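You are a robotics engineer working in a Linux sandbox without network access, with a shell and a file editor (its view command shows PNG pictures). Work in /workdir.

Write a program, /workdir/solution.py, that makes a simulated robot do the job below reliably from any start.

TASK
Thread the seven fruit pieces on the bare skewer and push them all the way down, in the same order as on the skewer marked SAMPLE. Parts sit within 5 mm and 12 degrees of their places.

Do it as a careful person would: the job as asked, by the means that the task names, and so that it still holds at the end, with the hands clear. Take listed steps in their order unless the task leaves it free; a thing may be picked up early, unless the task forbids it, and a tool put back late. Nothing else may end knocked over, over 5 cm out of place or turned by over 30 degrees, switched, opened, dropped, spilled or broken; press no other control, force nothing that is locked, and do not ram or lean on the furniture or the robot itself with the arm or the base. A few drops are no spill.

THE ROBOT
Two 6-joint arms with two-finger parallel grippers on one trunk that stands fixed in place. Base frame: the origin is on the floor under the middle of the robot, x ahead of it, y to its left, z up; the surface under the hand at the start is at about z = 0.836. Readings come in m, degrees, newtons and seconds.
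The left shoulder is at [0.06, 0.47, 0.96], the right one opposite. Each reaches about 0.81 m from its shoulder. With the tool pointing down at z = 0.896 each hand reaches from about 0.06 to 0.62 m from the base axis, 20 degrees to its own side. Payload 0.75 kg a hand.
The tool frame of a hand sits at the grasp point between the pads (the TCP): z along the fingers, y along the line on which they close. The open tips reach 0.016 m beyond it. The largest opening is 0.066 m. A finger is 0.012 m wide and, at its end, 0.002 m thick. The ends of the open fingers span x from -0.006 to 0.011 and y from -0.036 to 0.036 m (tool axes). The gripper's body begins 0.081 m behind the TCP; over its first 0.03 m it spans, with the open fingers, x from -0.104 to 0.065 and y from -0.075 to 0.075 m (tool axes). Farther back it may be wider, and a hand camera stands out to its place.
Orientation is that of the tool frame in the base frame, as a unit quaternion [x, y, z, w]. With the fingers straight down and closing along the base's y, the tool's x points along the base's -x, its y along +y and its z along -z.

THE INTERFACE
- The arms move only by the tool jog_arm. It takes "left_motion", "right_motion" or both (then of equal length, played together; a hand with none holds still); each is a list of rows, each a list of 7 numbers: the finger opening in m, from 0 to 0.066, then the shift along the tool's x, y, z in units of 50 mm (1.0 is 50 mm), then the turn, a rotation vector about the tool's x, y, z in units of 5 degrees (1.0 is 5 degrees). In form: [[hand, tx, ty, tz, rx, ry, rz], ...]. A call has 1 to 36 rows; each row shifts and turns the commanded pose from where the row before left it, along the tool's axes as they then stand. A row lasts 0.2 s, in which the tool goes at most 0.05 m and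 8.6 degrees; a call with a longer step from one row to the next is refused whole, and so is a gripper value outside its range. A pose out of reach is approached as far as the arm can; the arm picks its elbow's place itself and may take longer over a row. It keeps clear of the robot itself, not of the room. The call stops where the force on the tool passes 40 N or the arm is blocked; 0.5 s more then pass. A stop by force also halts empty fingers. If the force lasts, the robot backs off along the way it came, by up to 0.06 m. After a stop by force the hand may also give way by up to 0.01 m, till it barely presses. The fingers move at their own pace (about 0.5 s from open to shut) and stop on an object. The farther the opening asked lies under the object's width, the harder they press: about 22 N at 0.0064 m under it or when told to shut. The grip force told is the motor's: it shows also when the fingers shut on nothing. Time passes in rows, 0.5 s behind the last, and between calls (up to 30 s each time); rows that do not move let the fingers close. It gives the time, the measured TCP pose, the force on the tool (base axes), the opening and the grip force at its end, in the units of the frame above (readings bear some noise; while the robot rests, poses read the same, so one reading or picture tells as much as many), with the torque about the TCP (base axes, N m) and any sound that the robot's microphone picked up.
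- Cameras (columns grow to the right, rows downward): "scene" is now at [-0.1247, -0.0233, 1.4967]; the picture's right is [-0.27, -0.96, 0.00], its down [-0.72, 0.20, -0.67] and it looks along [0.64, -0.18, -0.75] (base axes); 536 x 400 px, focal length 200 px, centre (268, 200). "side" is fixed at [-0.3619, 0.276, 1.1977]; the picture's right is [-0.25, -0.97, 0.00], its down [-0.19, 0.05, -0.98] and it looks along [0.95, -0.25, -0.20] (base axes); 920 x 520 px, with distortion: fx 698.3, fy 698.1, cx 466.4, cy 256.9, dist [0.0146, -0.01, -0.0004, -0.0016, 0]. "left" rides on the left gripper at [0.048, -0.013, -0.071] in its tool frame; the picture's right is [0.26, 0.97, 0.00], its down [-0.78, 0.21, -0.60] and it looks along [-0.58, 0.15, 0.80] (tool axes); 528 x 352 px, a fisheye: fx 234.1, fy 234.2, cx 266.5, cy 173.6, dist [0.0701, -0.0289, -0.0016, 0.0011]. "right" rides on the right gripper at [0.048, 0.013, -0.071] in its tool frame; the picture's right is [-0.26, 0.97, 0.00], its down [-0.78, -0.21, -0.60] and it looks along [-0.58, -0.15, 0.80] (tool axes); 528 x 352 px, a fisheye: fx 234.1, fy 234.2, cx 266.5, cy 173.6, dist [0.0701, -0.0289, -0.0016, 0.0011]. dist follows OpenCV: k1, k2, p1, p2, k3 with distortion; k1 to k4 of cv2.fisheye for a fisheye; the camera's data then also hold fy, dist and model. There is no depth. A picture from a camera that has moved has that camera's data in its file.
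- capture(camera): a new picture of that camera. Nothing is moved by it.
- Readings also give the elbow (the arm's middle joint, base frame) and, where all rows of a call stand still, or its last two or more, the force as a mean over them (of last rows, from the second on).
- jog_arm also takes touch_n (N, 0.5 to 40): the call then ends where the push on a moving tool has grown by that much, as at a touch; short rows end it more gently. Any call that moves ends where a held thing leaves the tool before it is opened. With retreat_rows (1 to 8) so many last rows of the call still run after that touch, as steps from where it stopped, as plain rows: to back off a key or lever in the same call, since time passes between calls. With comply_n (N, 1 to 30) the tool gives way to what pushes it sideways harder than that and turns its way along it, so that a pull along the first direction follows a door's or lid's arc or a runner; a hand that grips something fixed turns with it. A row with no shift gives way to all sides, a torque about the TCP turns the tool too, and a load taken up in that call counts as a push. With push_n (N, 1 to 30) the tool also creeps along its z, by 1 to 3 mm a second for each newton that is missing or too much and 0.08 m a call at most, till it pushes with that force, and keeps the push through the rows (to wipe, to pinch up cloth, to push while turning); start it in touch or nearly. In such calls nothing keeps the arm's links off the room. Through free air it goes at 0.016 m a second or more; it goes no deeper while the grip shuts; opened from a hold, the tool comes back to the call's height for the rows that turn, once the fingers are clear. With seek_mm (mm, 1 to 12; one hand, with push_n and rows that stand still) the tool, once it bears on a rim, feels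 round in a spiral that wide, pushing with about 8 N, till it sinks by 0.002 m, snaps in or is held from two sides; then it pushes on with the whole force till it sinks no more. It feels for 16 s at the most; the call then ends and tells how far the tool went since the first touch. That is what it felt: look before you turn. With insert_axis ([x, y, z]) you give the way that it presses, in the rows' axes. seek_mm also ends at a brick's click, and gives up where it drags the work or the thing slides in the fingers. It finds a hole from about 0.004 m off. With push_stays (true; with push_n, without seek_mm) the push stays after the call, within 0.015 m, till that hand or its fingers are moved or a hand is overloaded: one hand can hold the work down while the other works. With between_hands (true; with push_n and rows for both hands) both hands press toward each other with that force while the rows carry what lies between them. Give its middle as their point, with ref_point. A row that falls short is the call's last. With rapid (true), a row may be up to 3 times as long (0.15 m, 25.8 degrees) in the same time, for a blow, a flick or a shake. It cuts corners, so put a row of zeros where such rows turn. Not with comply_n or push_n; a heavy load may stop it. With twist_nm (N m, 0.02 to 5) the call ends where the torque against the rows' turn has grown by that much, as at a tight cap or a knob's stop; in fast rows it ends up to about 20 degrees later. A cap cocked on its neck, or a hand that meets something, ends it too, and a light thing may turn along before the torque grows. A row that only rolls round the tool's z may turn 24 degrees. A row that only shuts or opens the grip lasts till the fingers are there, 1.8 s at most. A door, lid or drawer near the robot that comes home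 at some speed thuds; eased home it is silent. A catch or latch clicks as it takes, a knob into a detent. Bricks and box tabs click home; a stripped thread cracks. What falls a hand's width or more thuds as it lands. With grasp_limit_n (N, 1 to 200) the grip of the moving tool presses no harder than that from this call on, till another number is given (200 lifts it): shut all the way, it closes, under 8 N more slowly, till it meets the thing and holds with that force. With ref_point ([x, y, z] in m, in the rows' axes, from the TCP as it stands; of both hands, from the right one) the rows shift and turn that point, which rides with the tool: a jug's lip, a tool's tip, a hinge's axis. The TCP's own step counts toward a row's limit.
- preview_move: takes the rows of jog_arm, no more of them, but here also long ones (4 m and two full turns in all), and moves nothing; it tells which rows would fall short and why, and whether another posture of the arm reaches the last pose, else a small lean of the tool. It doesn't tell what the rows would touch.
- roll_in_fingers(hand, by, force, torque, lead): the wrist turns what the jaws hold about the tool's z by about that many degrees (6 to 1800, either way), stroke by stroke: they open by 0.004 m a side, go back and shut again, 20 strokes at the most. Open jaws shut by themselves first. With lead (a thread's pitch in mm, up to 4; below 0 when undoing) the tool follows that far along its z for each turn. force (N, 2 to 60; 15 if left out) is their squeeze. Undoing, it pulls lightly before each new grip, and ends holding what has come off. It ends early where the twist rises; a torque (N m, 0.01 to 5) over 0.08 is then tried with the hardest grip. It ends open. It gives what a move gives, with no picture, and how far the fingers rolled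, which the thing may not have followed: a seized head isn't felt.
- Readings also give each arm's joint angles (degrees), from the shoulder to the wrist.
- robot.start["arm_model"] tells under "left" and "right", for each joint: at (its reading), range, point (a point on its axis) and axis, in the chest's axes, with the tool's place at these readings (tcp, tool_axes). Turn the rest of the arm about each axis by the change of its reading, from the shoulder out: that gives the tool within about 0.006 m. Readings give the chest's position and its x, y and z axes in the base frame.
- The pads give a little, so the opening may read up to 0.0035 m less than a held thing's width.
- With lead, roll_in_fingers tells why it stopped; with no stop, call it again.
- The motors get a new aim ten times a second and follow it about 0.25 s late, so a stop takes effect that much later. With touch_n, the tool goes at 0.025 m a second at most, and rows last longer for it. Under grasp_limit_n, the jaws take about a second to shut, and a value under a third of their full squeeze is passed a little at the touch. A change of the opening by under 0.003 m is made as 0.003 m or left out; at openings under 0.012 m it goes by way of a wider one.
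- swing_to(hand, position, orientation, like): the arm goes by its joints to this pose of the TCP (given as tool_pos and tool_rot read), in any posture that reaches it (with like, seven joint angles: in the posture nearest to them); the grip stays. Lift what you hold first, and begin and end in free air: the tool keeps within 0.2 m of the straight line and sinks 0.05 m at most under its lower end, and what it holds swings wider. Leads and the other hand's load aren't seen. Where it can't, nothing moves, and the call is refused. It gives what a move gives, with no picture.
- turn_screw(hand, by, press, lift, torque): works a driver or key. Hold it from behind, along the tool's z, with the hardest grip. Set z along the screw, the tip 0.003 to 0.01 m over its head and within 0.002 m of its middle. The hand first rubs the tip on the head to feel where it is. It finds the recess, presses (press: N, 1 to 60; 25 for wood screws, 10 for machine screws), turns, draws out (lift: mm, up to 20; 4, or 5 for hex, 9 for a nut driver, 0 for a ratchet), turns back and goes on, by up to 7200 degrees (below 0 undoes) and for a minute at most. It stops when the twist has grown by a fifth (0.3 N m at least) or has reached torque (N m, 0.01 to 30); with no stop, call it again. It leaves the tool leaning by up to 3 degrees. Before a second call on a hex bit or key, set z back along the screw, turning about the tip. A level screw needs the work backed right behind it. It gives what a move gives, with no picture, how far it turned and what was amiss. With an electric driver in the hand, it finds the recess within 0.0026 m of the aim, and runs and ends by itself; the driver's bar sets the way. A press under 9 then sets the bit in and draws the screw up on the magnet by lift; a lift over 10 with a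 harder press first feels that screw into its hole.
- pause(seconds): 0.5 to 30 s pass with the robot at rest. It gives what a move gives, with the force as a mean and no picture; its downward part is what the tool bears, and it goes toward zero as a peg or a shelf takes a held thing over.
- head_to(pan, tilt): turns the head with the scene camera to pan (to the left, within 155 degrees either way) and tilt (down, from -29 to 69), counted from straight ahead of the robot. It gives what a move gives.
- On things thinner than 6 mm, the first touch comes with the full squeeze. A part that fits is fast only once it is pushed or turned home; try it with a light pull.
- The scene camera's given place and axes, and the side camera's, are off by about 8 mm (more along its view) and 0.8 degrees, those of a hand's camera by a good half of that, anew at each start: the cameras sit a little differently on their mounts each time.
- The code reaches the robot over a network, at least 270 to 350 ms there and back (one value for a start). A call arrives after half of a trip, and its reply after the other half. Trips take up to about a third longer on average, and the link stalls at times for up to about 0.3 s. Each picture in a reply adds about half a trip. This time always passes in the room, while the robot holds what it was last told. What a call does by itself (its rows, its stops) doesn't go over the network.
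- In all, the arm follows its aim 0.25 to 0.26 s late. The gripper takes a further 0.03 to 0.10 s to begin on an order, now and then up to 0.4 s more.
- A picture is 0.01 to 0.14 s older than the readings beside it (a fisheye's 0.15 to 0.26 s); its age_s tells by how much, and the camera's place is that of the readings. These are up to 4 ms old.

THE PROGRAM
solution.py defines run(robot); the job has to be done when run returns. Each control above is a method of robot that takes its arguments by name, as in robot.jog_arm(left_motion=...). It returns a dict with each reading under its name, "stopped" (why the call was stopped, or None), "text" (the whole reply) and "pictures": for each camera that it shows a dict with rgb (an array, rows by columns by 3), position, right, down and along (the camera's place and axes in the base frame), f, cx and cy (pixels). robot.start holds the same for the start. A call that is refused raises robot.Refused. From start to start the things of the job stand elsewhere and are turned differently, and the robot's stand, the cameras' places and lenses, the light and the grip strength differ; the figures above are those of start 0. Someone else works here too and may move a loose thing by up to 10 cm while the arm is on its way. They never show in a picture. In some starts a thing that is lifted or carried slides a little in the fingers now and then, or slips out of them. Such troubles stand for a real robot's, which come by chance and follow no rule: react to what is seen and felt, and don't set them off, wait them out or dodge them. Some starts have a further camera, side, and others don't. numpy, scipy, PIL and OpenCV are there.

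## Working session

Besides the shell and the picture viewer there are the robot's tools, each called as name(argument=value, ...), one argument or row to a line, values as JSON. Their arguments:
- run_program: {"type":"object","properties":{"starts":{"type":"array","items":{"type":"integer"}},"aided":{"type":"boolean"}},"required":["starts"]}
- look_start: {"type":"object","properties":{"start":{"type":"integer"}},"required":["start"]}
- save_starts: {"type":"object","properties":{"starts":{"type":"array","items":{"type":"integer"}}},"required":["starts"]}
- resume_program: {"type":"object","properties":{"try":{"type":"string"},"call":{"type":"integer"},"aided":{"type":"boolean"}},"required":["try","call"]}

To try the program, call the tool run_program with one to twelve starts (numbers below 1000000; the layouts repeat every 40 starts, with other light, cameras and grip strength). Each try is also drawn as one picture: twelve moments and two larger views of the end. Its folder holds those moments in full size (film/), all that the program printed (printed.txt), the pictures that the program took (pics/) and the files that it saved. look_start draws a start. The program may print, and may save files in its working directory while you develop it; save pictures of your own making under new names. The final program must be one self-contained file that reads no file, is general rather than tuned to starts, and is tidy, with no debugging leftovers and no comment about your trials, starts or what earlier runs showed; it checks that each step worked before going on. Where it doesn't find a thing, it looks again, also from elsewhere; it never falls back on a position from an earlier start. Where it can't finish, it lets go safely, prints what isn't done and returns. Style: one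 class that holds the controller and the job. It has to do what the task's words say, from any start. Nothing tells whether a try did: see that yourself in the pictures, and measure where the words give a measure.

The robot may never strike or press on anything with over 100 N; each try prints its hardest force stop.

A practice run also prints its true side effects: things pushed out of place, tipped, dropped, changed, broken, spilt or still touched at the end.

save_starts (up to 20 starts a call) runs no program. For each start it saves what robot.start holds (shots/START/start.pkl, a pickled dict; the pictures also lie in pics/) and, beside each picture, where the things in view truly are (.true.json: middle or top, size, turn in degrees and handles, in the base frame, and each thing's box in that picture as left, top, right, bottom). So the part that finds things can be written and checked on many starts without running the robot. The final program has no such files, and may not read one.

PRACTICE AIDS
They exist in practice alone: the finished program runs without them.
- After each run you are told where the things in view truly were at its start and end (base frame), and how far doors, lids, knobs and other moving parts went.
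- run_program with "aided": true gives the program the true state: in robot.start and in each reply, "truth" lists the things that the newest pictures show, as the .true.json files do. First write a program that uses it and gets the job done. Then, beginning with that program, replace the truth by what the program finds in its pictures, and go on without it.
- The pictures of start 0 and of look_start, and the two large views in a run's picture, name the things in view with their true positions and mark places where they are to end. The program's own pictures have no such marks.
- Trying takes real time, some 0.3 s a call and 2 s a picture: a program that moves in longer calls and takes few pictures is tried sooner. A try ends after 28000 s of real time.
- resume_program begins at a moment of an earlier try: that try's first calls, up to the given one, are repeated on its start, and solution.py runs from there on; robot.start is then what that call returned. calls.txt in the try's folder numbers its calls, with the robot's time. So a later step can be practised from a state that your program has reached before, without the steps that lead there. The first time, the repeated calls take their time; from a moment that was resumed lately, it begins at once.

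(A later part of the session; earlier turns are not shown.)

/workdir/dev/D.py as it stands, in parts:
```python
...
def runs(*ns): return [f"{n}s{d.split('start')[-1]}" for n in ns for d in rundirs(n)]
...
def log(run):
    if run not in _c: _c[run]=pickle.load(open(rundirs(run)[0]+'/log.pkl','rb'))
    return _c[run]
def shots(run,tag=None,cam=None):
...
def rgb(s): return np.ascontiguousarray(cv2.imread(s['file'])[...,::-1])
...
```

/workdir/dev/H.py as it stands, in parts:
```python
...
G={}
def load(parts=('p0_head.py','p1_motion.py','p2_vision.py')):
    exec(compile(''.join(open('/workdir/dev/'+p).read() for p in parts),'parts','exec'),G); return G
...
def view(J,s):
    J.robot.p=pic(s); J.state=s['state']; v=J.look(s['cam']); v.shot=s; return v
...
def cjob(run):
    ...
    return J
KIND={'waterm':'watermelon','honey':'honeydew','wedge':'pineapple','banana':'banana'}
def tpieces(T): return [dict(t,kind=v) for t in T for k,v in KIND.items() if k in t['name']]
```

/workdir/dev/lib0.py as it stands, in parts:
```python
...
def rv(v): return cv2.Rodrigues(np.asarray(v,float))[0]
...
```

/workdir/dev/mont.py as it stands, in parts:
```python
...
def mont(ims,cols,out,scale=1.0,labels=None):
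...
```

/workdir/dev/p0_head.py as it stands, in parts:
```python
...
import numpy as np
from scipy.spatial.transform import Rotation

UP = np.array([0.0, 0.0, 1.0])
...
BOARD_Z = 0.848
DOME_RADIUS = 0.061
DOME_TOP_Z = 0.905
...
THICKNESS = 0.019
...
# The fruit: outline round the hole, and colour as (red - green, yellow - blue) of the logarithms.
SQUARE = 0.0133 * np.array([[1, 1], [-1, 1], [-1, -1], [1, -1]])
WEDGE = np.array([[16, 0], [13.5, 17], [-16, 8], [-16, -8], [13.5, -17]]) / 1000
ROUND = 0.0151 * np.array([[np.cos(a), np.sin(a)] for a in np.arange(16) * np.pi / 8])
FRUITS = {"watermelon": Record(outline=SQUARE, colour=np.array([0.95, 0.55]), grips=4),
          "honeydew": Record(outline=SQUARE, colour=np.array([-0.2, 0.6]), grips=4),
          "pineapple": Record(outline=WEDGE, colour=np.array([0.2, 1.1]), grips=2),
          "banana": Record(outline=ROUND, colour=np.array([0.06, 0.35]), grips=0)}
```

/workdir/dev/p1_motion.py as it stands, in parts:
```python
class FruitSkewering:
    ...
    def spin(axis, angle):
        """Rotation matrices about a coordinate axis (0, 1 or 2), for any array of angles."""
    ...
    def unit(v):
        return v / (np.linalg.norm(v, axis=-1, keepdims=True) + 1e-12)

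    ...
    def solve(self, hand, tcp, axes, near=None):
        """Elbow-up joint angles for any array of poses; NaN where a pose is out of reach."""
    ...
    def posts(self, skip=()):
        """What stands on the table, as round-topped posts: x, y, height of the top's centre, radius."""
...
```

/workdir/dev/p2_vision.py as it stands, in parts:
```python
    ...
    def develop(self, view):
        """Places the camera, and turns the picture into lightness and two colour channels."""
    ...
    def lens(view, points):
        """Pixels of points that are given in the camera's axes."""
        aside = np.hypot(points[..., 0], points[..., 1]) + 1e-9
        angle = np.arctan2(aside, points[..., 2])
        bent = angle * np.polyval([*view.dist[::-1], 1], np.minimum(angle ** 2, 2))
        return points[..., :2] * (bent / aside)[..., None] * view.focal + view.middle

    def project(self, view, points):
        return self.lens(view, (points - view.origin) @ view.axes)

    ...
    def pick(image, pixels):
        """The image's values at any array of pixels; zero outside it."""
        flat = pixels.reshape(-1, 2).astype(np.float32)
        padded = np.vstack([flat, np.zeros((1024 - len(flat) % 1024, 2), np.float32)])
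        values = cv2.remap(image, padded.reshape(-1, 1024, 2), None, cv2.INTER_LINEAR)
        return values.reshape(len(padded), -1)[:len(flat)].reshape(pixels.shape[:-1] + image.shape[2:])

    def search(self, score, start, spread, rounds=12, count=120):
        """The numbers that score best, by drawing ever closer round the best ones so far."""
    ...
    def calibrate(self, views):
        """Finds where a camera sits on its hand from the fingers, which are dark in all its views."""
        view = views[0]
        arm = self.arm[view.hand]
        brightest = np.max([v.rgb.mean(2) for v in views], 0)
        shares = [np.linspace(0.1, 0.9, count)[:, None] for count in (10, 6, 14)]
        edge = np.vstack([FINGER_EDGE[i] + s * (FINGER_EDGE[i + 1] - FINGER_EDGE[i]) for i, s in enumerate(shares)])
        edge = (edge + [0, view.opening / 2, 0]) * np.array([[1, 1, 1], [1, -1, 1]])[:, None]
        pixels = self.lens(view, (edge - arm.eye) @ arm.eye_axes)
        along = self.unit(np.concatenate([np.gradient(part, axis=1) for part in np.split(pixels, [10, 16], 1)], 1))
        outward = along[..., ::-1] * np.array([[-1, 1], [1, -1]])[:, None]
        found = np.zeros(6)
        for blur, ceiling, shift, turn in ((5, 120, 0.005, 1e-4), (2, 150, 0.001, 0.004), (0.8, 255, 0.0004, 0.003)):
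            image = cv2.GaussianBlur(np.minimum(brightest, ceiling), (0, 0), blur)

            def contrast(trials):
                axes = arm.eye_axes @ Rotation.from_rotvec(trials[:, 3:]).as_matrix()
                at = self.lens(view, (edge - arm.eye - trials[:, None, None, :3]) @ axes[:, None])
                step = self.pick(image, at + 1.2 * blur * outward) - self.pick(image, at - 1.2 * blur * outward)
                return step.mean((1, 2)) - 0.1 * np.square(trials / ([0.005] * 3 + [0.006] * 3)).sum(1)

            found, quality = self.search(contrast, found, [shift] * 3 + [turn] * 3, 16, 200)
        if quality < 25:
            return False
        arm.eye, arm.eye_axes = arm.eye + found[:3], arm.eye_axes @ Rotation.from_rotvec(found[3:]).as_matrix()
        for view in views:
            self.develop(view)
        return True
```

```bash
cd /workdir/dev; cat > p3_pieces.py <<'E'

    # ------------------------------------------------------------------ finding fruit

    @staticmethod
    def likeness(shades, kind):
        """How much each pixel has the colour of a fruit, from 0 to 1."""
        colour = FRUITS[kind].colour
        strength = np.linalg.norm(colour)
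        along = shades[..., 1:] @ (colour / strength ** 2)
        across = shades[..., 1:] @ (colour[::-1] * [1, -1] / strength)
        like = np.exp(-0.5 * (across / (0.04 + 0.14 * strength * np.abs(along))) ** 2)
        like *= np.clip((along - 0.25) / 0.5, 0, 1) * np.clip(shades[..., 0] - 2.9, 0, 1)
        if kind == "banana":
            like *= np.clip(2.6 - along, 0, 1) * np.clip(2 * (shades[..., 0] - 4.2), 0, 1)
        return like.astype(np.float32)

    def corners(self, kind, centres, axes):
        """The corners of pieces (upper ring, lower ring), then the two mouths of the hole."""
        ring = FRUITS[kind].outline
        local = np.c_[np.vstack([ring, ring, np.zeros((2, 2))]),
                      np.r_[[1] * len(ring), [-1] * len(ring), 1, -1] * THICKNESS / 2]
        return centres[..., None, :] + local @ np.swapaxes(axes, -1, -2)

    def match(self, view, layers, kind, centres, axes, reach):
        """How well poses of a piece explain a picture: by its outline, its edges and its hole."""
        ring = FRUITS[kind].outline
        count, i = len(ring), np.arange(len(ring))
        following = (i + 1) % count
        pixels = self.project(view, self.corners(kind, centres, axes))
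        eye = np.einsum("pi,pij->pj", view.origin - centres, axes)
        normals = (ring[following] - ring)[:, ::-1] * [1, -1]
        faces = np.c_[eye[:, :2] @ normals.T > (normals * ring).sum(1), eye[:, 2:] * [1, -1] > THICKNESS / 2]
        on_left = faces[:, np.r_[[count] * count, [count + 1] * count, (i - 1) % count]]
        on_right = faces[:, np.r_[i, i, i]]
        rim = on_left.astype(int) - on_right
        inner = on_left & on_right & (np.arange(3 * count) < (2 * count if count > 4 else 12))
        pose, edge = np.nonzero((rim != 0) | inner)
        rim = rim[pose, edge]
        start = pixels[pose, np.r_[i, count + following, count + i][edge]]
        run = pixels[pose, np.r_[following, count + i, i][edge]] - start
        length = np.linalg.norm(run, axis=1)
        outward = (reach * run[:, ::-1] * [-1, 1] * (np.where(rim, rim, 1) / (length + 1e-6))[:, None])[:, None]
        shares = np.linspace(0.12, 0.88, 6) if count < 8 else np.array([0.17, 0.5, 0.83])
        spots = start[:, None] + shares[:, None] * run[:, None]
        inside, outside = self.pick(layers, np.stack([spots - outward, spots + outward])).transpose(0, 3, 1, 2)
        contrast = np.sqrt(np.einsum("c...,c->...", np.square(inside[:3] - outside[:3]), [1, 4, 1.5]))
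        contrast /= contrast + 0.25
        worth = np.where(rim[:, None], contrast * (0.3 + 0.7 * inside[3]) + 0.5 * (inside[3] - outside[3]),
                         0.6 * (contrast - 0.15) * np.minimum(inside[3], outside[3]))
        free = np.minimum(inside[4], outside[4])
        worth = (free * worth + (1 - free) * 0.3 * np.abs(rim)[:, None]).mean(1)
        outline = np.bincount(pose, worth * length) / np.bincount(pose, np.abs(rim) * length)

        upper = eye[:, 2:] > 0
        mouth = np.where(upper, pixels[:, -2], pixels[:, -1])
        rims = np.where(upper[..., None], pixels[:, :count], pixels[:, count:-2])[:, ::max(1, count // 8)]
        around = mouth[:, None] + 0.5 * ((rims + np.roll(rims, 1, 1)) / 2 - mouth[:, None])
        around, mouth = self.pick(layers, around), self.pick(layers, mouth)
        depth = np.maximum(np.sort(around[..., 0], 1)[:, :2].mean(1) - mouth[:, 0], 0) * mouth[:, 4]
        return outline + 0.3 * depth / (depth + 0.5)

    def layers(self, view, like, blur):
        layers = np.dstack([view.shades, like, view.free])
        return cv2.GaussianBlur(layers, (0, 0), blur) if blur > 0.3 else layers

    def learn_colour(self, view, kind, centre, axes):
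        """Likeness by the colours inside and around a piece's outline in this very picture."""
        inside = np.zeros(view.free.shape, np.uint8)
        hull = cv2.convexHull(self.project(view, self.corners(kind, centre, axes)).round().astype(np.int32))
        cv2.fillConvexPoly(inside, hull, 1)
        outside = cv2.dilate(inside, np.ones((25, 25), np.uint8)) - cv2.dilate(inside, np.ones((5, 5), np.uint8))
        cells = np.clip((view.shades - [2.5, -0.6, -0.3]) / [0.14, 0.045, 0.08], 0, [23, 47, 31]).astype(int)
        cells = np.ravel_multi_index(tuple(cells.transpose(2, 0, 1)), (24, 48, 32))
        shares = []
        for region in (cv2.erode(inside, np.ones((3, 3), np.uint8)), outside):
            counts = np.bincount(cells[region * view.free > 0], minlength=24 * 48 * 32)
            shares.append(gaussian_filter(counts.reshape(24, 48, 32) / (counts.sum() + 1), 1.0).ravel())
        return (shares[0] / (shares[0] + shares[1] + 1e-5)).astype(np.float32)[cells]

    def refine(self, view, layers, kind, centre, axes, reach, size, doubt, rounds):
        """Improves a pose. `doubt(centres, axes)` is what speaks against poses beforehand."""
        ahead = self.unit(centre - view.origin)
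        across = self.unit(np.cross(ahead, view.axes[:, 1]))
        basis = np.array([across, np.cross(ahead, across), ahead])

        def poses(trials):
            return centre + trials[..., :3] @ basis, Rotation.from_rotvec(trials[..., 3:]).as_matrix() @ axes

        def score(trials):
            tried = poses(trials)
            return self.match(view, layers, kind, *tried, reach) - doubt(*tried)

        found, quality = self.search(score, np.zeros(6), size * np.array([1, 1, 2.5, 70, 70, 70]), rounds)
        centre, axes = poses(found)
        return Record(kind=kind, centre=centre, axes=axes if axes[2, 2] > 0 else axes * [1, -1, -1], quality=quality)

    def fit(self, view, kind, centres, axes, doubt, seeds=4):
        """The pose of a piece that explains a picture best, starting from many rough ones."""
        pixel = np.linalg.norm(centres.mean(0) - view.origin) / view.focal[0]
        reach = max(1.3, 0.0018 / pixel)
        like = self.likeness(view.shades, kind)
        coarse, fine = self.layers(view, like, 0.6 * reach), self.layers(view, like, 0)
        scores = self.match(view, coarse, kind, centres, axes, reach) - doubt(centres, axes)
        fits = []
        for _ in range(seeds):
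            best = scores.argmax()
            found = self.refine(view, coarse, kind, centres[best], axes[best], reach, 0.0016, doubt, 6)
            fits.append(self.refine(view, fine, kind, found.centre, found.axes, 1.3, 0.0007, doubt, 7))
            alike = np.abs(np.einsum("pij,ij->pj", axes, axes[best]))[:, [0, 2]].min(1) > 0.93
            scores[alike & (np.linalg.norm(centres - centres[best], axis=1) < 0.006)] = -9
        best = max(fits, key=lambda found: found.quality)
        like = 0.3 * like + 0.7 * self.learn_colour(view, kind, best.centre, best.axes)
        return self.refine(view, self.layers(view, like, 0), kind, best.centre, best.axes, 1.1, 0.0005, doubt, 14)

    def fit_lying(self, view, kind, centre, spread, count=4000, seeds=4):
        """A piece that lies on the table near `centre`: mostly flat, but maybe tilted or on its side."""
        draw = self.random
        tilt = np.radians(draw.choice([0, 0, 0, 0, 12, 22, 35, 55, 75, 90], count) + draw.normal(0, 3, count))
        axes = (self.spin(2, draw.uniform(0, 2 * np.pi, count)) @ self.spin(0, tilt)
                @ self.spin(2, draw.uniform(0, 2 * np.pi, count)))
        centres = centre + draw.normal(0, 1, (count, 3)) * [spread, spread, 0.003]

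        def doubt(centres, axes):
            tilt = np.arccos(np.minimum(np.abs(axes[:, 2, 2]), 1))
            return 0.012 * np.square((centres[:, 2] - centre[2]) / 0.01) + 0.05 * tilt ** 2 / (tilt ** 2 + 0.04)

        return self.fit(view, kind, centres, axes, doubt, seeds)
E
sed -i 's/^from scipy.spatial.transform import Rotation/from scipy.ndimage import gaussian_filter\nfrom scipy.spatial.transform import Rotation/' p0_head.py
sed -i "s/'p2_vision.py')):/'p2_vision.py','p3_pieces.py')):/" H.py
cat >> H.py <<'E'
def draw(J,v,f,size=150,col=(0,0,255),like=None):
    uv=J.project(v,J.corners(f.kind,f.centre,f.axes)); c=uv.mean(0); r=max(np.ptp(uv,axis=0).max()*.75,16); k=size/2/r
    M=np.array([[k,0,size/2-k*c[0]],[0,k,size/2-k*c[1]]]); im=cv2.warpAffine(v.rgb,M,(size,size),flags=cv2.INTER_CUBIC).clip(0,255).astype('u1')
    q=((uv*k+M[:,2])*16).round().astype(np.int32); n=(len(q)-2)//2
    cv2.polylines(im,[cv2.convexHull(q),q[:n]],True,col,1,cv2.LINE_AA,4); cv2.circle(im,tuple(q[-2]),24,col,-1,cv2.LINE_AA,4)
    return im
E
cat > t_fit.py <<'E'
from H import *
ims=[];lab=[];rng=np.random.default_rng(1)
for r in ['15s5']+runs(16):
    J=cjob(r)
    for s in shots(r,sys.argv[1]):
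        v=view(J,s); P=tpieces(s['truth']); p=min(P,key=lambda t:np.linalg.norm(t['centre'][:2]-v.tcp[:2]))
        t=time.time(); f=J.fit_lying(v,p['kind'],np.array(p['centre']),0.010); t=time.time()-t
        tilt=np.degrees(np.arccos(f.axes[2,2])); yaw=np.degrees(np.arctan2(f.axes[1,0],f.axes[0,0]))
        ims.append(draw(J,v,f)); lab.append(f"{f.quality:.2f} t{tilt:.0f}/{p['tilt']}")
        if len(sys.argv)>2: print(r,s['cam'][0],p['kind'][:4],((f.centre-p['centre'])*1000).round(),round(yaw),p['yaw'],round(t,2))
mont(ims,10,'/workdir/v.png',1,lab)
E
python3 t_fit.py hover 1
```

```text
15s5 l wate [ 2. -4. -7.] -88 95.0 0.12
15s5 l hone [ 2. -4. -7.] -33 149.0 0.11
15s5 l wate [ 2. -4. -7.] 81 -6.0 0.1
15s5 l pine [ 2. -3. -5.] -146 -141.0 0.11
15s5 r pine [ 3. -1. -5.] 130 137.0 0.11
15s5 r bana [ 4. -3. -5.] -67 122.0 0.16
15s5 r pine [ 3. -4. -3.] 81 80.0 0.11
16s18 l pine [ 5.  7. -3.] -119 -121.0 0.11
16s18 l wate [ 5.  4. -2.] -96 166.0 0.11
16s18 l bana [2. 6. 0.] -27 -49.0 0.15
16s18 l pine [ 6.  2. -4.] 107 103.0 0.1
16s18 l hone [ 5.  3. -2.] 131 130.0 0.1
16s18 l wate [ 3.  6. -2.] -99 171.0 0.11
16s18 l pine [ 6.  4. -4.] -120 -118.0 0.11
16s19 l pine [  1. -10.  -2.] -129 -126.0 0.1
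16s19 l wate [ 2. -9. -2.] 179 1.0 0.1
16s19 l bana [  2. -10.  -2.] -141 -170.0 0.16
16s19 l pine [ 2. -8. -2.] 172 173.0 0.11
16s19 l hone [ -1. -12.  -1.] -126 -35.0 0.1
16s19 l wate [  1. -11.  -2.] 58 61.0 0.1
16s19 l pine [  1. -14.  -7.] -22 -20.0 0.11
16s2 l pine [ 6. -3. -4.] -19 -16.0 0.1
16s2 l bana [ 5.  1. -2.] -162 -89.0 0.16
16s2 l pine [ 8.  2. -4.] -144 -141.0 0.11
16s2 l hone [ 5.  1. -0.] -62 28.0 0.1
16s2 l wate [ 5.  2. -2.] -141 -138.0 0.1
16s2 l pine [ 7. -1. -4.] 44 46.0 0.11
16s25 l pine [ 3. -7. -0.] -162 -164.0 0.11
16s25 l wate [  2. -10.  -1.] -118 -33.0 0.1
16s25 l bana [ -1. -10.   2.] 60 -11.0 0.15
16s25 l pine [  5. -10.  -3.] 173 170.0 0.11
16s25 l hone [ 1. -9. -0.] -53 -145.0 0.1
16s25 l pine [11. -8. -9.] -74 94.0 0.11
16s25 r wate [ 5.  2. -4.] 162 -18.0 0.1
16s38 l pine [  8.  -5. -13.] 94 94.0 0.11
16s38 l hone [ 1. -0. -5.] -35 144.0 0.1
16s38 l wate [ 0.  1. -4.] 100 92.0 0.1
16s38 l pine [ 4. -2. -9.] 93 92.0 0.1
16s38 r wate [ 3. 11.  2.] 180 -90.0 0.1
16s38 r bana [1. 9. 4.] 33 -11.0 0.15
16s38 r pine [ 7. 14. -3.] 53 55.0 0.11
```

View /workdir/v.png

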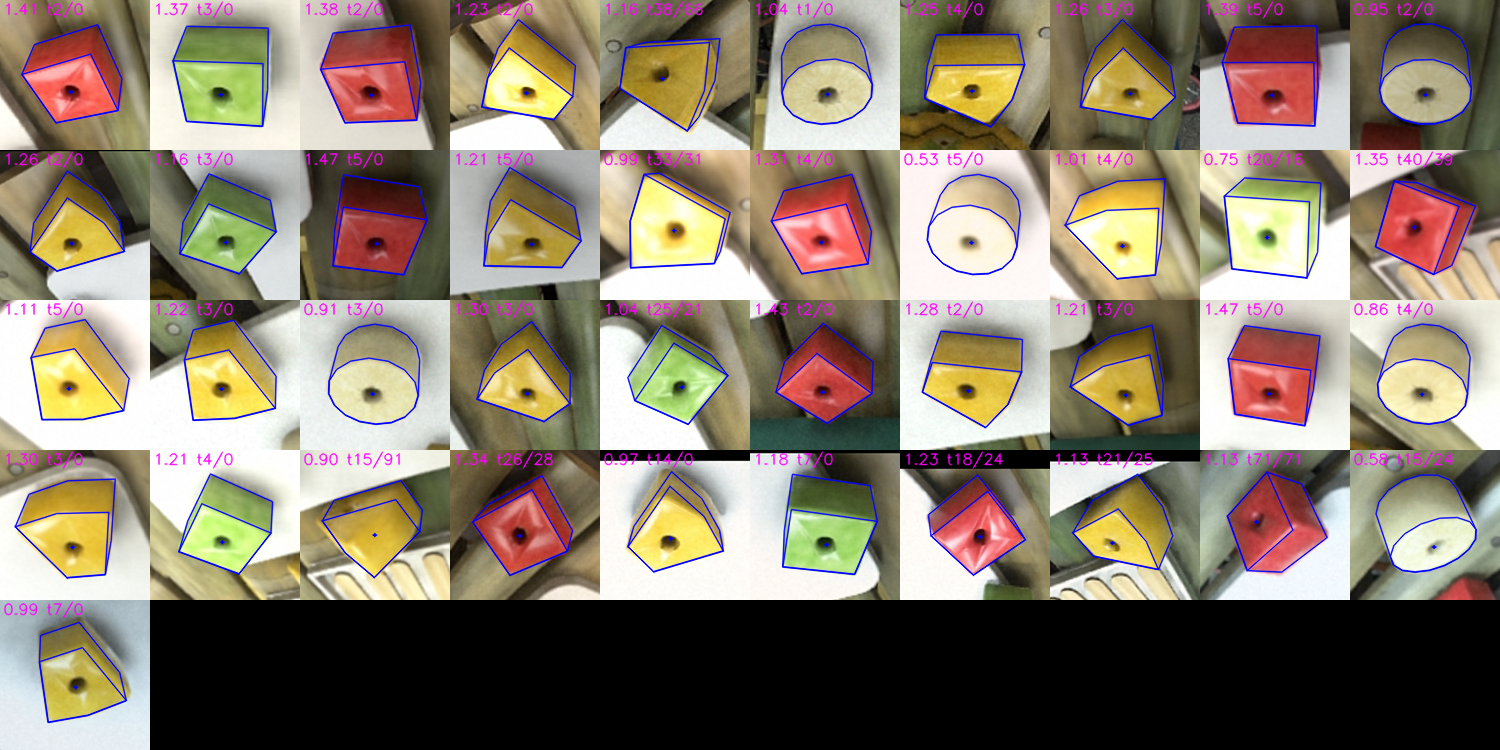

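```bash
cd /workdir/dev; cat > shapeba.py <<'E'
from H import *
from lib0 import rv
from scipy.optimize import least_squares
from scipy.sparse import lil_matrix
pics=[]
for r in ['15s5','16s18','16s2','16s25','16s38']:
    J=cjob(r)
    for s in shots(r,'hover')+shots(r,'near'):
        v=view(J,s); F=[]
        for p in tpieces(s['truth']):
            if p['tilt']>2 or np.linalg.norm(p['centre']-v.origin)>0.2: continue
            f=J.fit_lying(v,p['kind'],np.array(p['centre'])-[0,0,.003],0.008,2000,3); uv=J.project(v,J.corners(f.kind,f.centre,f.axes))
            if f.quality<0.8 or J.pick(v.free,uv).min()<.99 or f.axes[2,2]<.985: continue
            F.append((f,p))
        if F: v.rgb=v.free=None; pics.append((v,F))
print(len(pics),sum(len(F) for v,F in pics))
def shape(kind,S):
    if kind=='banana': ring=S[1]*np.array([[np.cos(a),np.sin(a)] for a in np.arange(16)*np.pi/8]); h=S[8]
    elif kind=='pineapple': ring=np.array([[S[2],0],[S[3],S[4]],[S[5],S[6]],[S[5],-S[6]],[S[3],-S[4]]]); h=S[9]
    else: ring=S[0]*np.array([[1,1],[-1,1],[-1,-1],[1,-1]]); h=S[7]
    n=len(ring); return np.c_[np.vstack([ring,ring,[[0,0]]]),np.r_[[h]*n,[-h]*n,h]]/1000
S=np.array([13.3,15.1,16,13.5,17,-16,8,9.5,9.5,9.5]); C=np.zeros((len(pics),6)); Y=[np.zeros((len(F),3)) for v,F in pics]
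# pose of each piece = true pose (+ small shift, yaw); camera correction per picture
from scipy.spatial.transform import Rotation as Rot
def pose(f,p,y):
    yaw=np.arctan2(f.axes[1,0],f.axes[0,0])+y[2]; return np.array([p['centre'][0]+y[0],p['centre'][1]+y[1],.8575 if p['centre'][2]>.855 else .8495]),rv([0,0,yaw])
def proj(v,c,X): return J.lens(v,(X-v.origin-c[:3])@rv(c[3:])@v.axes)
for k,(v,F) in enumerate(pics):
    tg=[J.project(v,shape(f.kind,S)@f.axes.T+f.centre) for f,p in F]
    def r0(x):
        o=[x[:3]/.02,x[3:6]/.1]
        for i,(f,p) in enumerate(F):
            c,R=pose(f,p,[0,0,x[6+i]]); o.append((proj(v,x[:6],shape(f.kind,S)@R.T+c)-tg[i]).ravel())
        return np.concatenate(o)
    x=least_squares(r0,np.zeros(6+len(F)),x_scale=1e-2).x; C[k]=x[:6]; Y[k][:,2]=x[6:]
for it in range(4):
    obs=[]
    for k,(v,F) in enumerate(pics):
        rgbv=cv2.GaussianBlur(rgb(v.shot).astype('f4'),(0,0),.6); O=[]
        for i,(f,p) in enumerate(F):
            c,R=pose(f,p,Y[k][i]); uv=proj(v,C[k],shape(f.kind,S)@R.T+c); h=cv2.convexHull(uv.astype('f4'),returnPoints=False)[:,0]
            t=np.array([.25,.4,.6,.75]); a=np.repeat(h,4); b=np.repeat(np.roll(h,-1),4); t=np.tile(t,len(h))[:,None]
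            q=uv[a]*(1-t)+uv[b]*t; d=J.unit(uv[b]-uv[a]); n=np.c_[d[:,1],-d[:,0]]; s=np.arange(-2.5,2.51,.1); Q=q[:,None]+n[:,None]*s[:,None]
            e=np.linalg.norm(J.pick(rgbv,Q+.7*n[:,None])-J.pick(rgbv,Q-.7*n[:,None]),axis=-1); w=np.maximum(e-.8*e.max(1,keepdims=True),0)+1e-9
            q=q+n*((w*s).sum(1)/w.sum(1))[:,None]; ok=(e.max(1)>25)*np.minimum(1,np.linalg.norm(uv[b]-uv[a],axis=1)/15)**.5
            ang=np.linspace(0,6.283,16,endpoint=False); g=np.mgrid[-5:5.1:.5,-5:5.1:.5].reshape(2,-1).T; g=g[np.hypot(*g.T)<5]
            U=proj(v,C[k],np.c_[g/1000,np.full(len(g),S[7]/1000)]@R.T+c); L=J.pick(rgbv.max(2),U); w=np.clip((np.percentile(L,80)-L)/(np.percentile(L,80)-L.min())-.3,0,.3)
            O.append((a,b,t,q,n,ok,(U*w[:,None]).sum(0)/w.sum()))
        obs.append(O)
    def resk(k,S,x):
        v,F=pics[k]; o=[x[:3]/.02,x[3:6]/.07]
        for i,(f,p) in enumerate(F):
            y=x[6+3*i:9+3*i]; c,R=pose(f,p,y); uv=proj(v,x[:6],shape(f.kind,S)@R.T+c); a,b,t,q,n,ok,hole=obs[k][i]
            o+=[((uv[a]*(1-t)+uv[b]*t-q)*n).sum(1)*ok/.4,(uv[-1]-hole)/.5,y[:2]/.0003]
        return np.concatenate(o)
    for _ in range(2):
        A=np.eye(10)*1e-2;B=np.zeros(10);keep=[];rs=[]
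        for k in range(len(pics)):
            x=np.r_[C[k],Y[k].ravel()]; r=resk(k,S,x); w=1/np.sqrt(1+r*r/4); rs.append(r)
            Jx=np.array([(resk(k,S,x+1e-6*e)-r)/1e-6 for e in np.eye(len(x))]).T*w[:,None]; Js=np.array([(resk(k,S+1e-3*e,x)-r)/1e-3 for e in np.eye(10)]).T*w[:,None]
            Pi=np.linalg.pinv(Jx); Jr=Js-Jx@(Pi@Js); A+=Jr.T@Jr; B-=Jr.T@(r*w); keep.append((Pi,Js,r*w,x))
        dS=np.linalg.solve(A,B); S=S+dS
        for k,(Pi,Js,r,x) in enumerate(keep): x=x-Pi@(r+Js@dS); C[k]=x[:6]; Y[k]=x[6:].reshape(-1,3)
    print(it,np.median(np.abs(np.concatenate(rs))).round(2),S.round(2),np.sqrt(np.diag(np.linalg.inv(A))).round(2))
for k,(v,F) in enumerate(pics):
    if len(F)>2: print(v.shot['run'],v.hand,(C[k,:3]*1000).round(1),np.degrees(v.tool.T@-C[k,3:]).round(1))
E
time python3 shapeba.py
```

```text
58 82
0 0.33 [ 13.04  14.93  16.22  12.49  16.24 -15.13   7.77   9.19   9.09   9.45] [0.03 0.04 0.11 0.09 0.07 0.09 0.06 0.03 0.04 0.04]
1 0.25 [ 13.01  14.96  16.25  12.36  16.15 -14.93   7.74   9.16   9.     9.43] [0.03 0.04 0.09 0.08 0.06 0.09 0.06 0.03 0.04 0.04]
2 0.25 [ 13.01  15.    16.23  12.35  16.11 -14.89   7.75   9.16   8.97   9.41] [0.03 0.04 0.09 0.08 0.06 0.09 0.06 0.03 0.04 0.04]
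3 0.25 [ 13.01  15.    16.24  12.36  16.1  -14.87   7.74   9.16   8.97   9.4 ] [0.03 0.04 0.09 0.08 0.06 0.09 0.06 0.03 0.04 0.04]
16s18 left [-2.  -3.4 -4.2] [ 0.2  0.3 -3.9]
16s25 left [ 5.   8.3 -2.5] [-1.  -1.  -1.7]
16s25 left [ 4.9  7.9 -2.5] [-0.5 -1.3 -1.6]
real	0m24.755s
user	0m23.748s
sys	0m1.389s
```

```bash
cd /workdir/dev; python3 - <<'E'
s=open('p0_head.py').read()
s=s.replace("SQUARE = 0.0133","SQUARE = 0.013").replace("[[16, 0], [13.5, 17], [-16, 8], [-16, -8], [13.5, -17]]","[[16.2, 0], [12.4, 16.1], [-14.9, 7.7], [-14.9, -7.7], [12.4, -16.1]]").replace("ROUND = 0.0151","HALF_HEIGHT = 0.0092\nROUND = 0.015")
s=s.replace("HALF_HEIGHT = 0.0092\n","").replace("SQUARE = 0.013 ","HALF_HEIGHT = 0.0092\nSQUARE = 0.013 ")
open('p0_head.py','w').write(s)
s=open('p3_pieces.py').read()
s=s.replace("* THICKNESS / 2]","* HALF_HEIGHT]").replace("> THICKNESS / 2]","> HALF_HEIGHT]")
s=s.replace("count=4000, seeds=4","count=8000, seeds=14")
s=s.replace("""            found = self.refine(view, coarse, kind, centres[best], axes[best], reach, 0.0016, doubt, 6)
            fits.append(self.refine(view, fine, kind, found.centre, found.axes, 1.3, 0.0007, doubt, 7))
""","""            fits.append(self.refine(view, coarse, kind, centres[best], axes[best], reach, 0.002, doubt, 7))
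""").replace("""        best = max(fits, key=lambda found: found.quality)
""","""        fits = sorted(fits, key=lambda found: -found.quality)[:1 + seeds // 2]
        fits = [self.refine(view, fine, kind, f.centre, f.axes, 1.3, 0.0009, doubt, 9) for f in fits]
        best = max(fits, key=lambda found: found.quality)
""").replace("min(1) > 0.93","min(1) > 0.85").replace("axis=1) < 0.006)]","axis=1) < 0.008)]")
open('p3_pieces.py','w').write(s)
E
cat > t_fit.py <<'E'
from H import *
ims=[];lab=[];rng=np.random.default_rng(1);E=[]
for r in ['15s5']+runs(16):
    J=cjob(r)
    for s in shots(r,'hover')+shots(r,'near'):
        v=view(J,s); P=tpieces(s['truth']); p=min(P,key=lambda t:np.linalg.norm(t['centre'][:2]-v.tcp[:2]))
        t=time.time(); F=[J.fit_lying(v,p['kind'],np.r_[p['centre'][:2],.852],0.010) for _ in range(2)]; t=time.time()-t; f=F[0]
        tilt=[np.degrees(np.arccos(f.axes[2,2])) for f in F]; d=np.linalg.norm(F[0].centre-F[1].centre)*1000; E.append(d)
        if d>1.5 or max(abs(tilt[0]-min(p['tilt'],180-p['tilt'])),abs(tilt[1]-p['tilt']))>8:
            for f,tl in zip(F,tilt): ims.append(draw(J,v,f)); lab.append(f"{f.quality:.2f} t{tl:.0f}/{p['tilt']} {d:.1f}")
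print(len(E),np.percentile(E,[50,75,90]),t/2)
mont(ims,10,'/workdir/v.png',1,lab)
E
python3 t_fit.py
```

```text
82 [0.10145179 0.18650809 0.39030131] 0.28452253341674805
```

View /workdir/v.png

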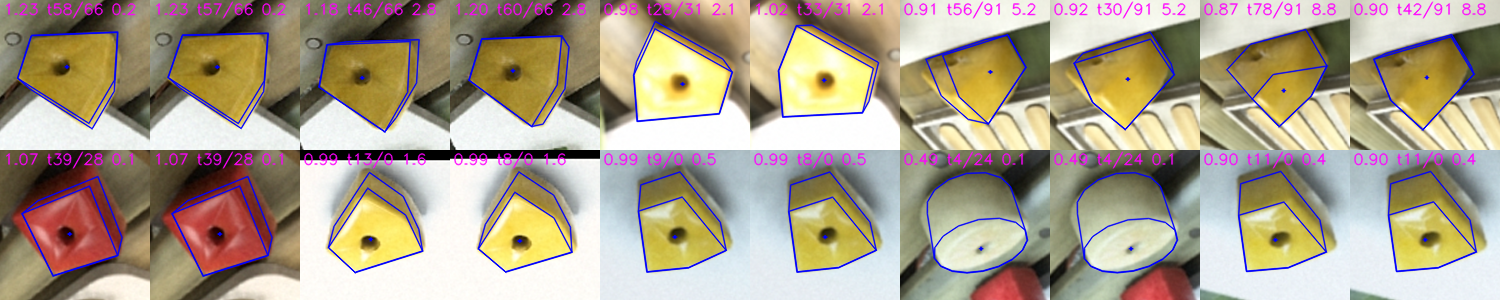

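```bash
cd /workdir/dev; cat > t2.py <<'E'
from H import *
ims=[]
for r,tag,i in (('16s38','hover',0),('16s38','hover',6),('16s38','hover',5),('16s25','hover',5),('16s38','hover',3)):
    J=cjob(r); s=shots(r,tag)[i]; v=view(J,s); P=tpieces(s['truth']); p=min(P,key=lambda t:np.linalg.norm(t['centre'][:2]-v.tcp[:2]))
    f=J.fit_lying(v,p['kind'],np.r_[p['centre'][:2],.852],0.010); c=J.project(v,f.centre)
    g=lambda im:cv2.resize(cv2.getRectSubPix(im,(100,100),tuple(c)),(300,300),interpolation=cv2.INTER_CUBIC).clip(0,255).astype('u1')
    ims.append((g(v.rgb),g(np.dstack([J.likeness(v.shades,f.kind),J.learn_colour(v,f.kind,f.centre,f.axes),0*v.free])*255)))
mont([i[0] for i in ims]+[i[1] for i in ims],5,'/workdir/v.png',1)
E
python3 t2.py
```

```text
(no output)
```

View /workdir/v.png

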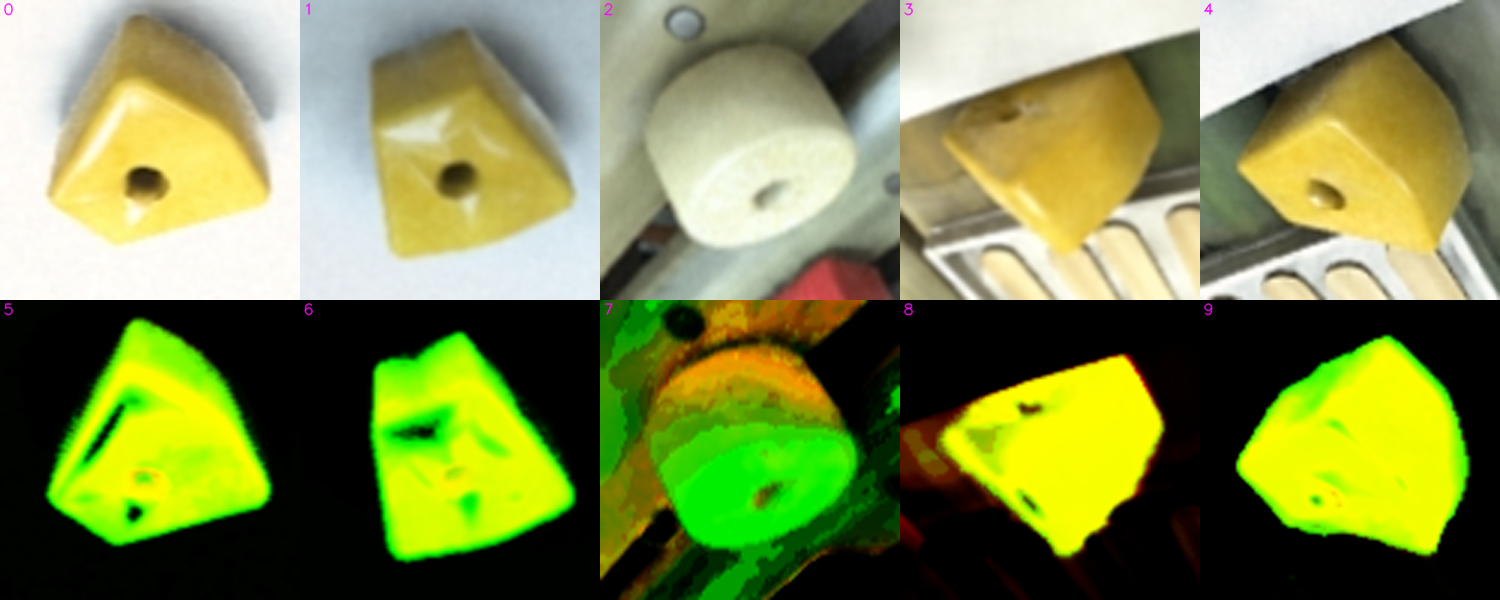

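```bash
cd /workdir/dev; python3 - <<'E'
s=open('p2_vision.py').read()
s=s.replace("""        for view in views:
            self.develop(view)
        return True
""","""        pale = np.vstack([v.shades[(v.rgb.max(2) < 247) & (v.shades[..., 0] > 5) & (v.free > 0), 1:] for v in views])
        counts, edges, _ = np.histogram2d(*pale.T, bins=np.linspace(-0.2, 0.2, 41))
        white = np.unravel_index(gaussian_filter(counts, 1.0).argmax(), counts.shape)
        arm.tint = np.r_[0, edges[list(white)] + 0.005]
        for view in views:
            self.develop(view)
        return True
""")
open('p2_vision.py','w').write(s)
s=open('p3_pieces.py').read()
s=s.replace("cv2.dilate(inside, np.ones((25, 25), np.uint8)) - cv2.dilate(inside, np.ones((5, 5), np.uint8))","cv2.dilate(inside, np.ones((29, 29), np.uint8)) - cv2.dilate(inside, np.ones((9, 9), np.uint8))")
s=s.replace("return (shares[0] / (shares[0] + shares[1] + 1e-5)).astype(np.float32)[cells]","return ((shares[0] + 2e-5) / (shares[0] + shares[1] + 3e-5)).astype(np.float32)[cells]")
s=s.replace("like = 0.3 * like + 0.7 * self.learn_colour","like = 0.15 * like + 0.85 * self.learn_colour")
old=s[s.index("    def fit_lying"):]
s=s.replace(old,'''    def lying_axes(self, count):
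        """Random ways for a piece to lie: mostly flat, but also tilted or on its side."""
        draw = self.random
        tilt = np.radians(draw.choice([0, 0, 0, 0, 12, 22, 35, 55, 75, 90], count) + draw.normal(0, 3, count))
        return (self.spin(2, draw.uniform(0, 2 * np.pi, count)) @ self.spin(0, tilt)
                @ self.spin(2, draw.uniform(0, 2 * np.pi, count)))

    @staticmethod
    def lying_doubt(height, leeway):
        def doubt(centres, axes):
            tilt = np.arccos(np.minimum(np.abs(axes[:, 2, 2]), 1))
            return 0.012 * np.square((centres[:, 2] - height) / leeway) + 0.05 * tilt ** 2 / (tilt ** 2 + 0.04)
        return doubt

    def fit_lying(self, view, kind, centre, spread, count=8000, seeds=14):
        centres = centre + self.random.normal(0, 1, (count, 3)) * [spread, spread, 0.003]
        return self.fit(view, kind, centres, self.lying_axes(count), self.lying_doubt(centre[2], 0.01), seeds)

    def spot_pieces(self, view, kind):
        """All that might be a piece of this kind on the table, in one picture."""
        grid = np.mgrid[0.22:0.72:0.002, -0.55:0.5:0.002, LYING_Z:1].reshape(3, -1).T
        grid = grid[np.linalg.norm(grid - view.origin, axis=1) < 1.6 * (view.origin[2] - LYING_Z) + 0.03]
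        like = self.likeness(view.shades, kind)
        pixels = self.project(view, grid)
        grid = grid[self.pick(cv2.GaussianBlur(like, (0, 0), 3) * view.free, pixels) > 0.25]
        for post in self.posts(skip=self.pieces):
            away = grid - view.origin
            along = np.clip(away[:, :2] @ (post[:2] - view.origin[:2]) / np.square(away[:, :2]).sum(1), 0, 1)
            away = view.origin + along[:, None] * away - post[:3]
            grid = grid[np.hypot(np.hypot(away[:, 0], away[:, 1]), np.maximum(away[:, 2], 0)) > post[3] * (post[3] > 0.01)]
        if len(grid) == 0:
            return []
        centres = grid[self.random.integers(len(grid), size=min(6 * len(grid), 24000))]
        axes, doubt = self.lying_axes(len(centres)), self.lying_doubt(LYING_Z, 0.006)
        layers = self.layers(view, like, 0.8)
        scores = np.concatenate([self.match(view, layers, kind, centres[i:i + 4000], axes[i:i + 4000], 1.5)
                                 for i in range(0, len(centres), 4000)]) - doubt(centres, axes)
        found = []
        while len(found) < 5 and scores.max() > 0.15:
            apart = np.linalg.norm(centres - centres[scores.argmax()], axis=1)
            near = np.argsort(np.where(apart < 0.01, -scores, 9))[:min(60, (apart < 0.01).sum())]
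            found.append(self.fit(view, kind, centres[near], axes[near], doubt, 2))
            scores[apart < 0.024] = -9
        return found

    # ------------------------------------------------------------------ finding the skewers

    def spot_domes(self, view):
        """The pineapple halves in a picture: large, deep yellow and round."""
        rind = np.clip((view.shades[..., 2] - 0.5) / 0.3, 0, 1) * (np.abs(view.shades[..., 1] - 0.1) < 0.35)
        layers = cv2.GaussianBlur(np.dstack([rind, view.free]).astype(np.float32), (0, 0), 1.5)
        turn = np.linspace(0, 2 * np.pi, 28, endpoint=False)[:, None]

        def score(places):
            centres = np.c_[places, np.full(len(places), DOME_TOP_Z - DOME_RADIUS)][:, None]
            ahead = self.unit(centres - view.origin)
            across = self.unit(np.cross(ahead, UP))
            ring = np.cos(turn) * across + np.sin(turn) * np.cross(across, ahead)
            ring[..., 2] = np.maximum(ring[..., 2], 0)
            ring = DOME_RADIUS * self.unit(ring)
            core, inside, outside = [self.pick(layers, self.project(view, centres + s * ring)) for s in (0.5, 0.92, 1.12)]
            seen = inside[..., 1] * outside[..., 1]
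            edge = (seen * (inside[..., 0] - outside[..., 0])).sum(1) / np.maximum(seen.sum(1), 20)
            return edge * (core[..., 0] * core[..., 1]).sum(1) / (core[..., 1].sum(1) + 1)

        places = np.mgrid[0.25:0.68:0.006, -0.6:0.3:0.006].reshape(2, -1).T
        scores, found = score(places), []
        while len(found) < 3 and scores.max() > 0.25:
            xy, quality = self.search(score, places[scores.argmax()], [0.003, 0.003], 5, 60)
            found.append(Record(xy=xy, quality=quality))
            scores[np.linalg.norm(places - xy, axis=1) < 0.1] = 0
        return found
''')
open('p3_pieces.py','w').write(s)
s=open('p0_head.py').read()
s=s.replace("DOME_RADIUS =","LYING_Z = 0.853\nDOME_RADIUS =")
open('p0_head.py','w').write(s)
E
rm cal.pkl; cat > t_sur.py <<'E'
from H import *
G_=[];B=[];ims=[];lab=[]
for r in ['15s5']+runs(16):
    S=shots(r,'survey')
    if not S: continue
    J=cjob(r); print(r,J.arm['left'].tint.round(2),J.arm['right'].tint.round(2)); T0=log(r)[0]['r']['truth']
    tr=lambda n:np.array([t for t in T0 if n in t['name']][0]['centre'][:2]); P=tpieces(T0); hit={i:[] for i in range(7)}; t0=time.time(); dd=[]
    for s in S:
        v=view(J,s); D=J.spot_domes(v); J.skewer=Record=types.SimpleNamespace(xy=tr('bare')); J.sample=types.SimpleNamespace(xy=tr('sample'))
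        for d in D:
            e=min((d.xy-tr(n) for n in('bare','sample')),key=np.linalg.norm); dd.append(f"{d.quality:.2f}:{np.linalg.norm(e)*1000:.0f}")
        for k in G['FRUITS']:
            for f in J.spot_pieces(v,k):
                i=min(range(7),key=lambda i:np.linalg.norm(P[i]['centre']-f.centre)+(P[i]['kind']!=k)); e=np.linalg.norm(P[i]['centre']-f.centre)
                if e<.028: hit[i].append(round(f.quality,2))
                elif f.quality>.45: B.append((f.quality,k,f.centre.round(2),draw(J,v,f,100)))
    print('  domes',*dd,'time',round(time.time()-t0))
    for i in range(7): print('  ',P[i]['kind'][:4],P[i]['tilt'],*sorted(hit[i])[::-1],end=' |')
    print()
B.sort(key=lambda b:-b[0]); mont([b[3] for b in B[:60]],15,'/workdir/v.png',1,[f"{b[0]:.2f}{b[1][:3]}" for b in B[:60]])
E
python3 t_sur.py
```

```text
15s5 [0.   0.01 0.06] [ 0.   -0.01  0.06]
  domes 0.66:8 0.44:9 0.55:7 0.41:11 0.28:5 0.61:7 0.49:7 0.46:26 0.62:21 time 13
   pine 66 1.26 1.0 |   wate 0 1.47 1.4 1.35 1.35 1.35 1.26 1.05 1.05 0.91 0.89 0.64 |   bana 0 0.87 |   pine 0 1.37 1.15 1.0 |   hone 0 1.29 1.2 1.04 0.96 |   wate 0 1.43 1.43 1.38 1.37 1.37 1.36 1.36 1.32 0.99 0.99 0.97 |   pine 0 1.25 0.81 |
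16s18 [ 0.   -0.02 -0.02] [ 0.   -0.01  0.06]
  domes 0.27:12 0.81:18 0.27:13 0.62:15 0.52:13 0.63:16 0.43:15 0.65:20 0.36:18 0.35:25 0.39:20 time 12
   pine 0 1.24 |   wate 0 1.44 1.41 1.41 1.39 1.35 1.3 1.11 0.78 |   bana 0 |   pine 0 1.41 1.38 1.34 1.33 1.27 1.25 1.12 |   hone 0 1.17 1.16 1.11 1.1 1.02 0.98 0.6 0.41 |   wate 0 |   pine 0 0.78 |
16s19 [0.   0.05 0.1 ] [ 0.   -0.04  0.01]
  domes 0.55:9 0.31:13 0.52:5 0.34:13 0.59:16 0.42:18 0.53:13 0.40:12 0.35:17 0.38:15 0.39:16 time 11
   pine 31 1.07 0.89 0.7 0.65 |   wate 0 1.32 1.32 1.23 1.17 0.99 0.9 0.86 0.81 0.8 0.72 |   bana 0 |   pine 0 1.13 0.97 0.85 0.82 0.39 |   hone 16 1.04 0.8 0.73 0.43 |   wate 39 1.28 1.25 1.24 1.1 |   pine 0 |
16s2 [0.   0.   0.12] [ 0.   -0.04 -0.02]
  domes 0.76:8 0.53:19 0.64:4 0.50:20 0.70:13 0.55:29 0.68:5 0.59:28 0.37:33 0.35:30 0.54:26 time 12
   pine 0 1.23 1.2 1.18 0.97 0.88 |   wate 16 1.4 1.34 1.34 1.34 1.34 1.31 0.46 |   bana 0 |   pine 0 1.28 1.22 1.2 1.16 1.04 0.96 0.88 |   hone 21 1.22 1.15 1.11 1.06 1.03 |   wate 0 1.33 1.33 1.33 1.31 1.31 1.31 1.3 1.27 1.27 1.25 1.25 1.06 1.03 |   pine 0 1.29 1.11 |
16s25 [0.   0.01 0.09] [0.   0.05 0.2 ]
  domes 0.46:7 0.60:9 0.28:11 0.52:12 0.50:5 0.47:7 0.33:14 0.54:20 0.40:18 0.29:29 time 12
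   pine 0 1.21 1.13 1.09 1.06 0.56 0.56 |   wate 0 1.36 1.34 1.33 1.32 1.2 1.08 1.04 |   bana 0 |   pine 0 1.38 1.31 1.24 1.24 0.97 |   hone 0 1.13 1.08 1.04 |   wate 28 1.44 1.43 1.33 1.28 1.28 1.25 1.25 1.05 0.99 0.95 |   pine 91 0.99 0.96 0.95 0.94 |
16s38 [0.   0.03 0.03] [ 0.   -0.08 -0.05]
  domes 0.39:22 0.30:24 0.39:23 0.33:24 0.48:23 0.37:29 0.49:21 0.43:24 0.29:26 0.45:27 time 12
   pine 0 1.23 1.18 1.18 1.13 1.08 |   wate 71 1.17 1.17 1.14 0.81 0.81 0.68 0.45 |   bana 24 |   pine 0 1.01 |   hone 0 1.15 1.01 0.96 |   wate 24 1.29 1.27 1.27 1.26 |   pine 25 0.81 |
```

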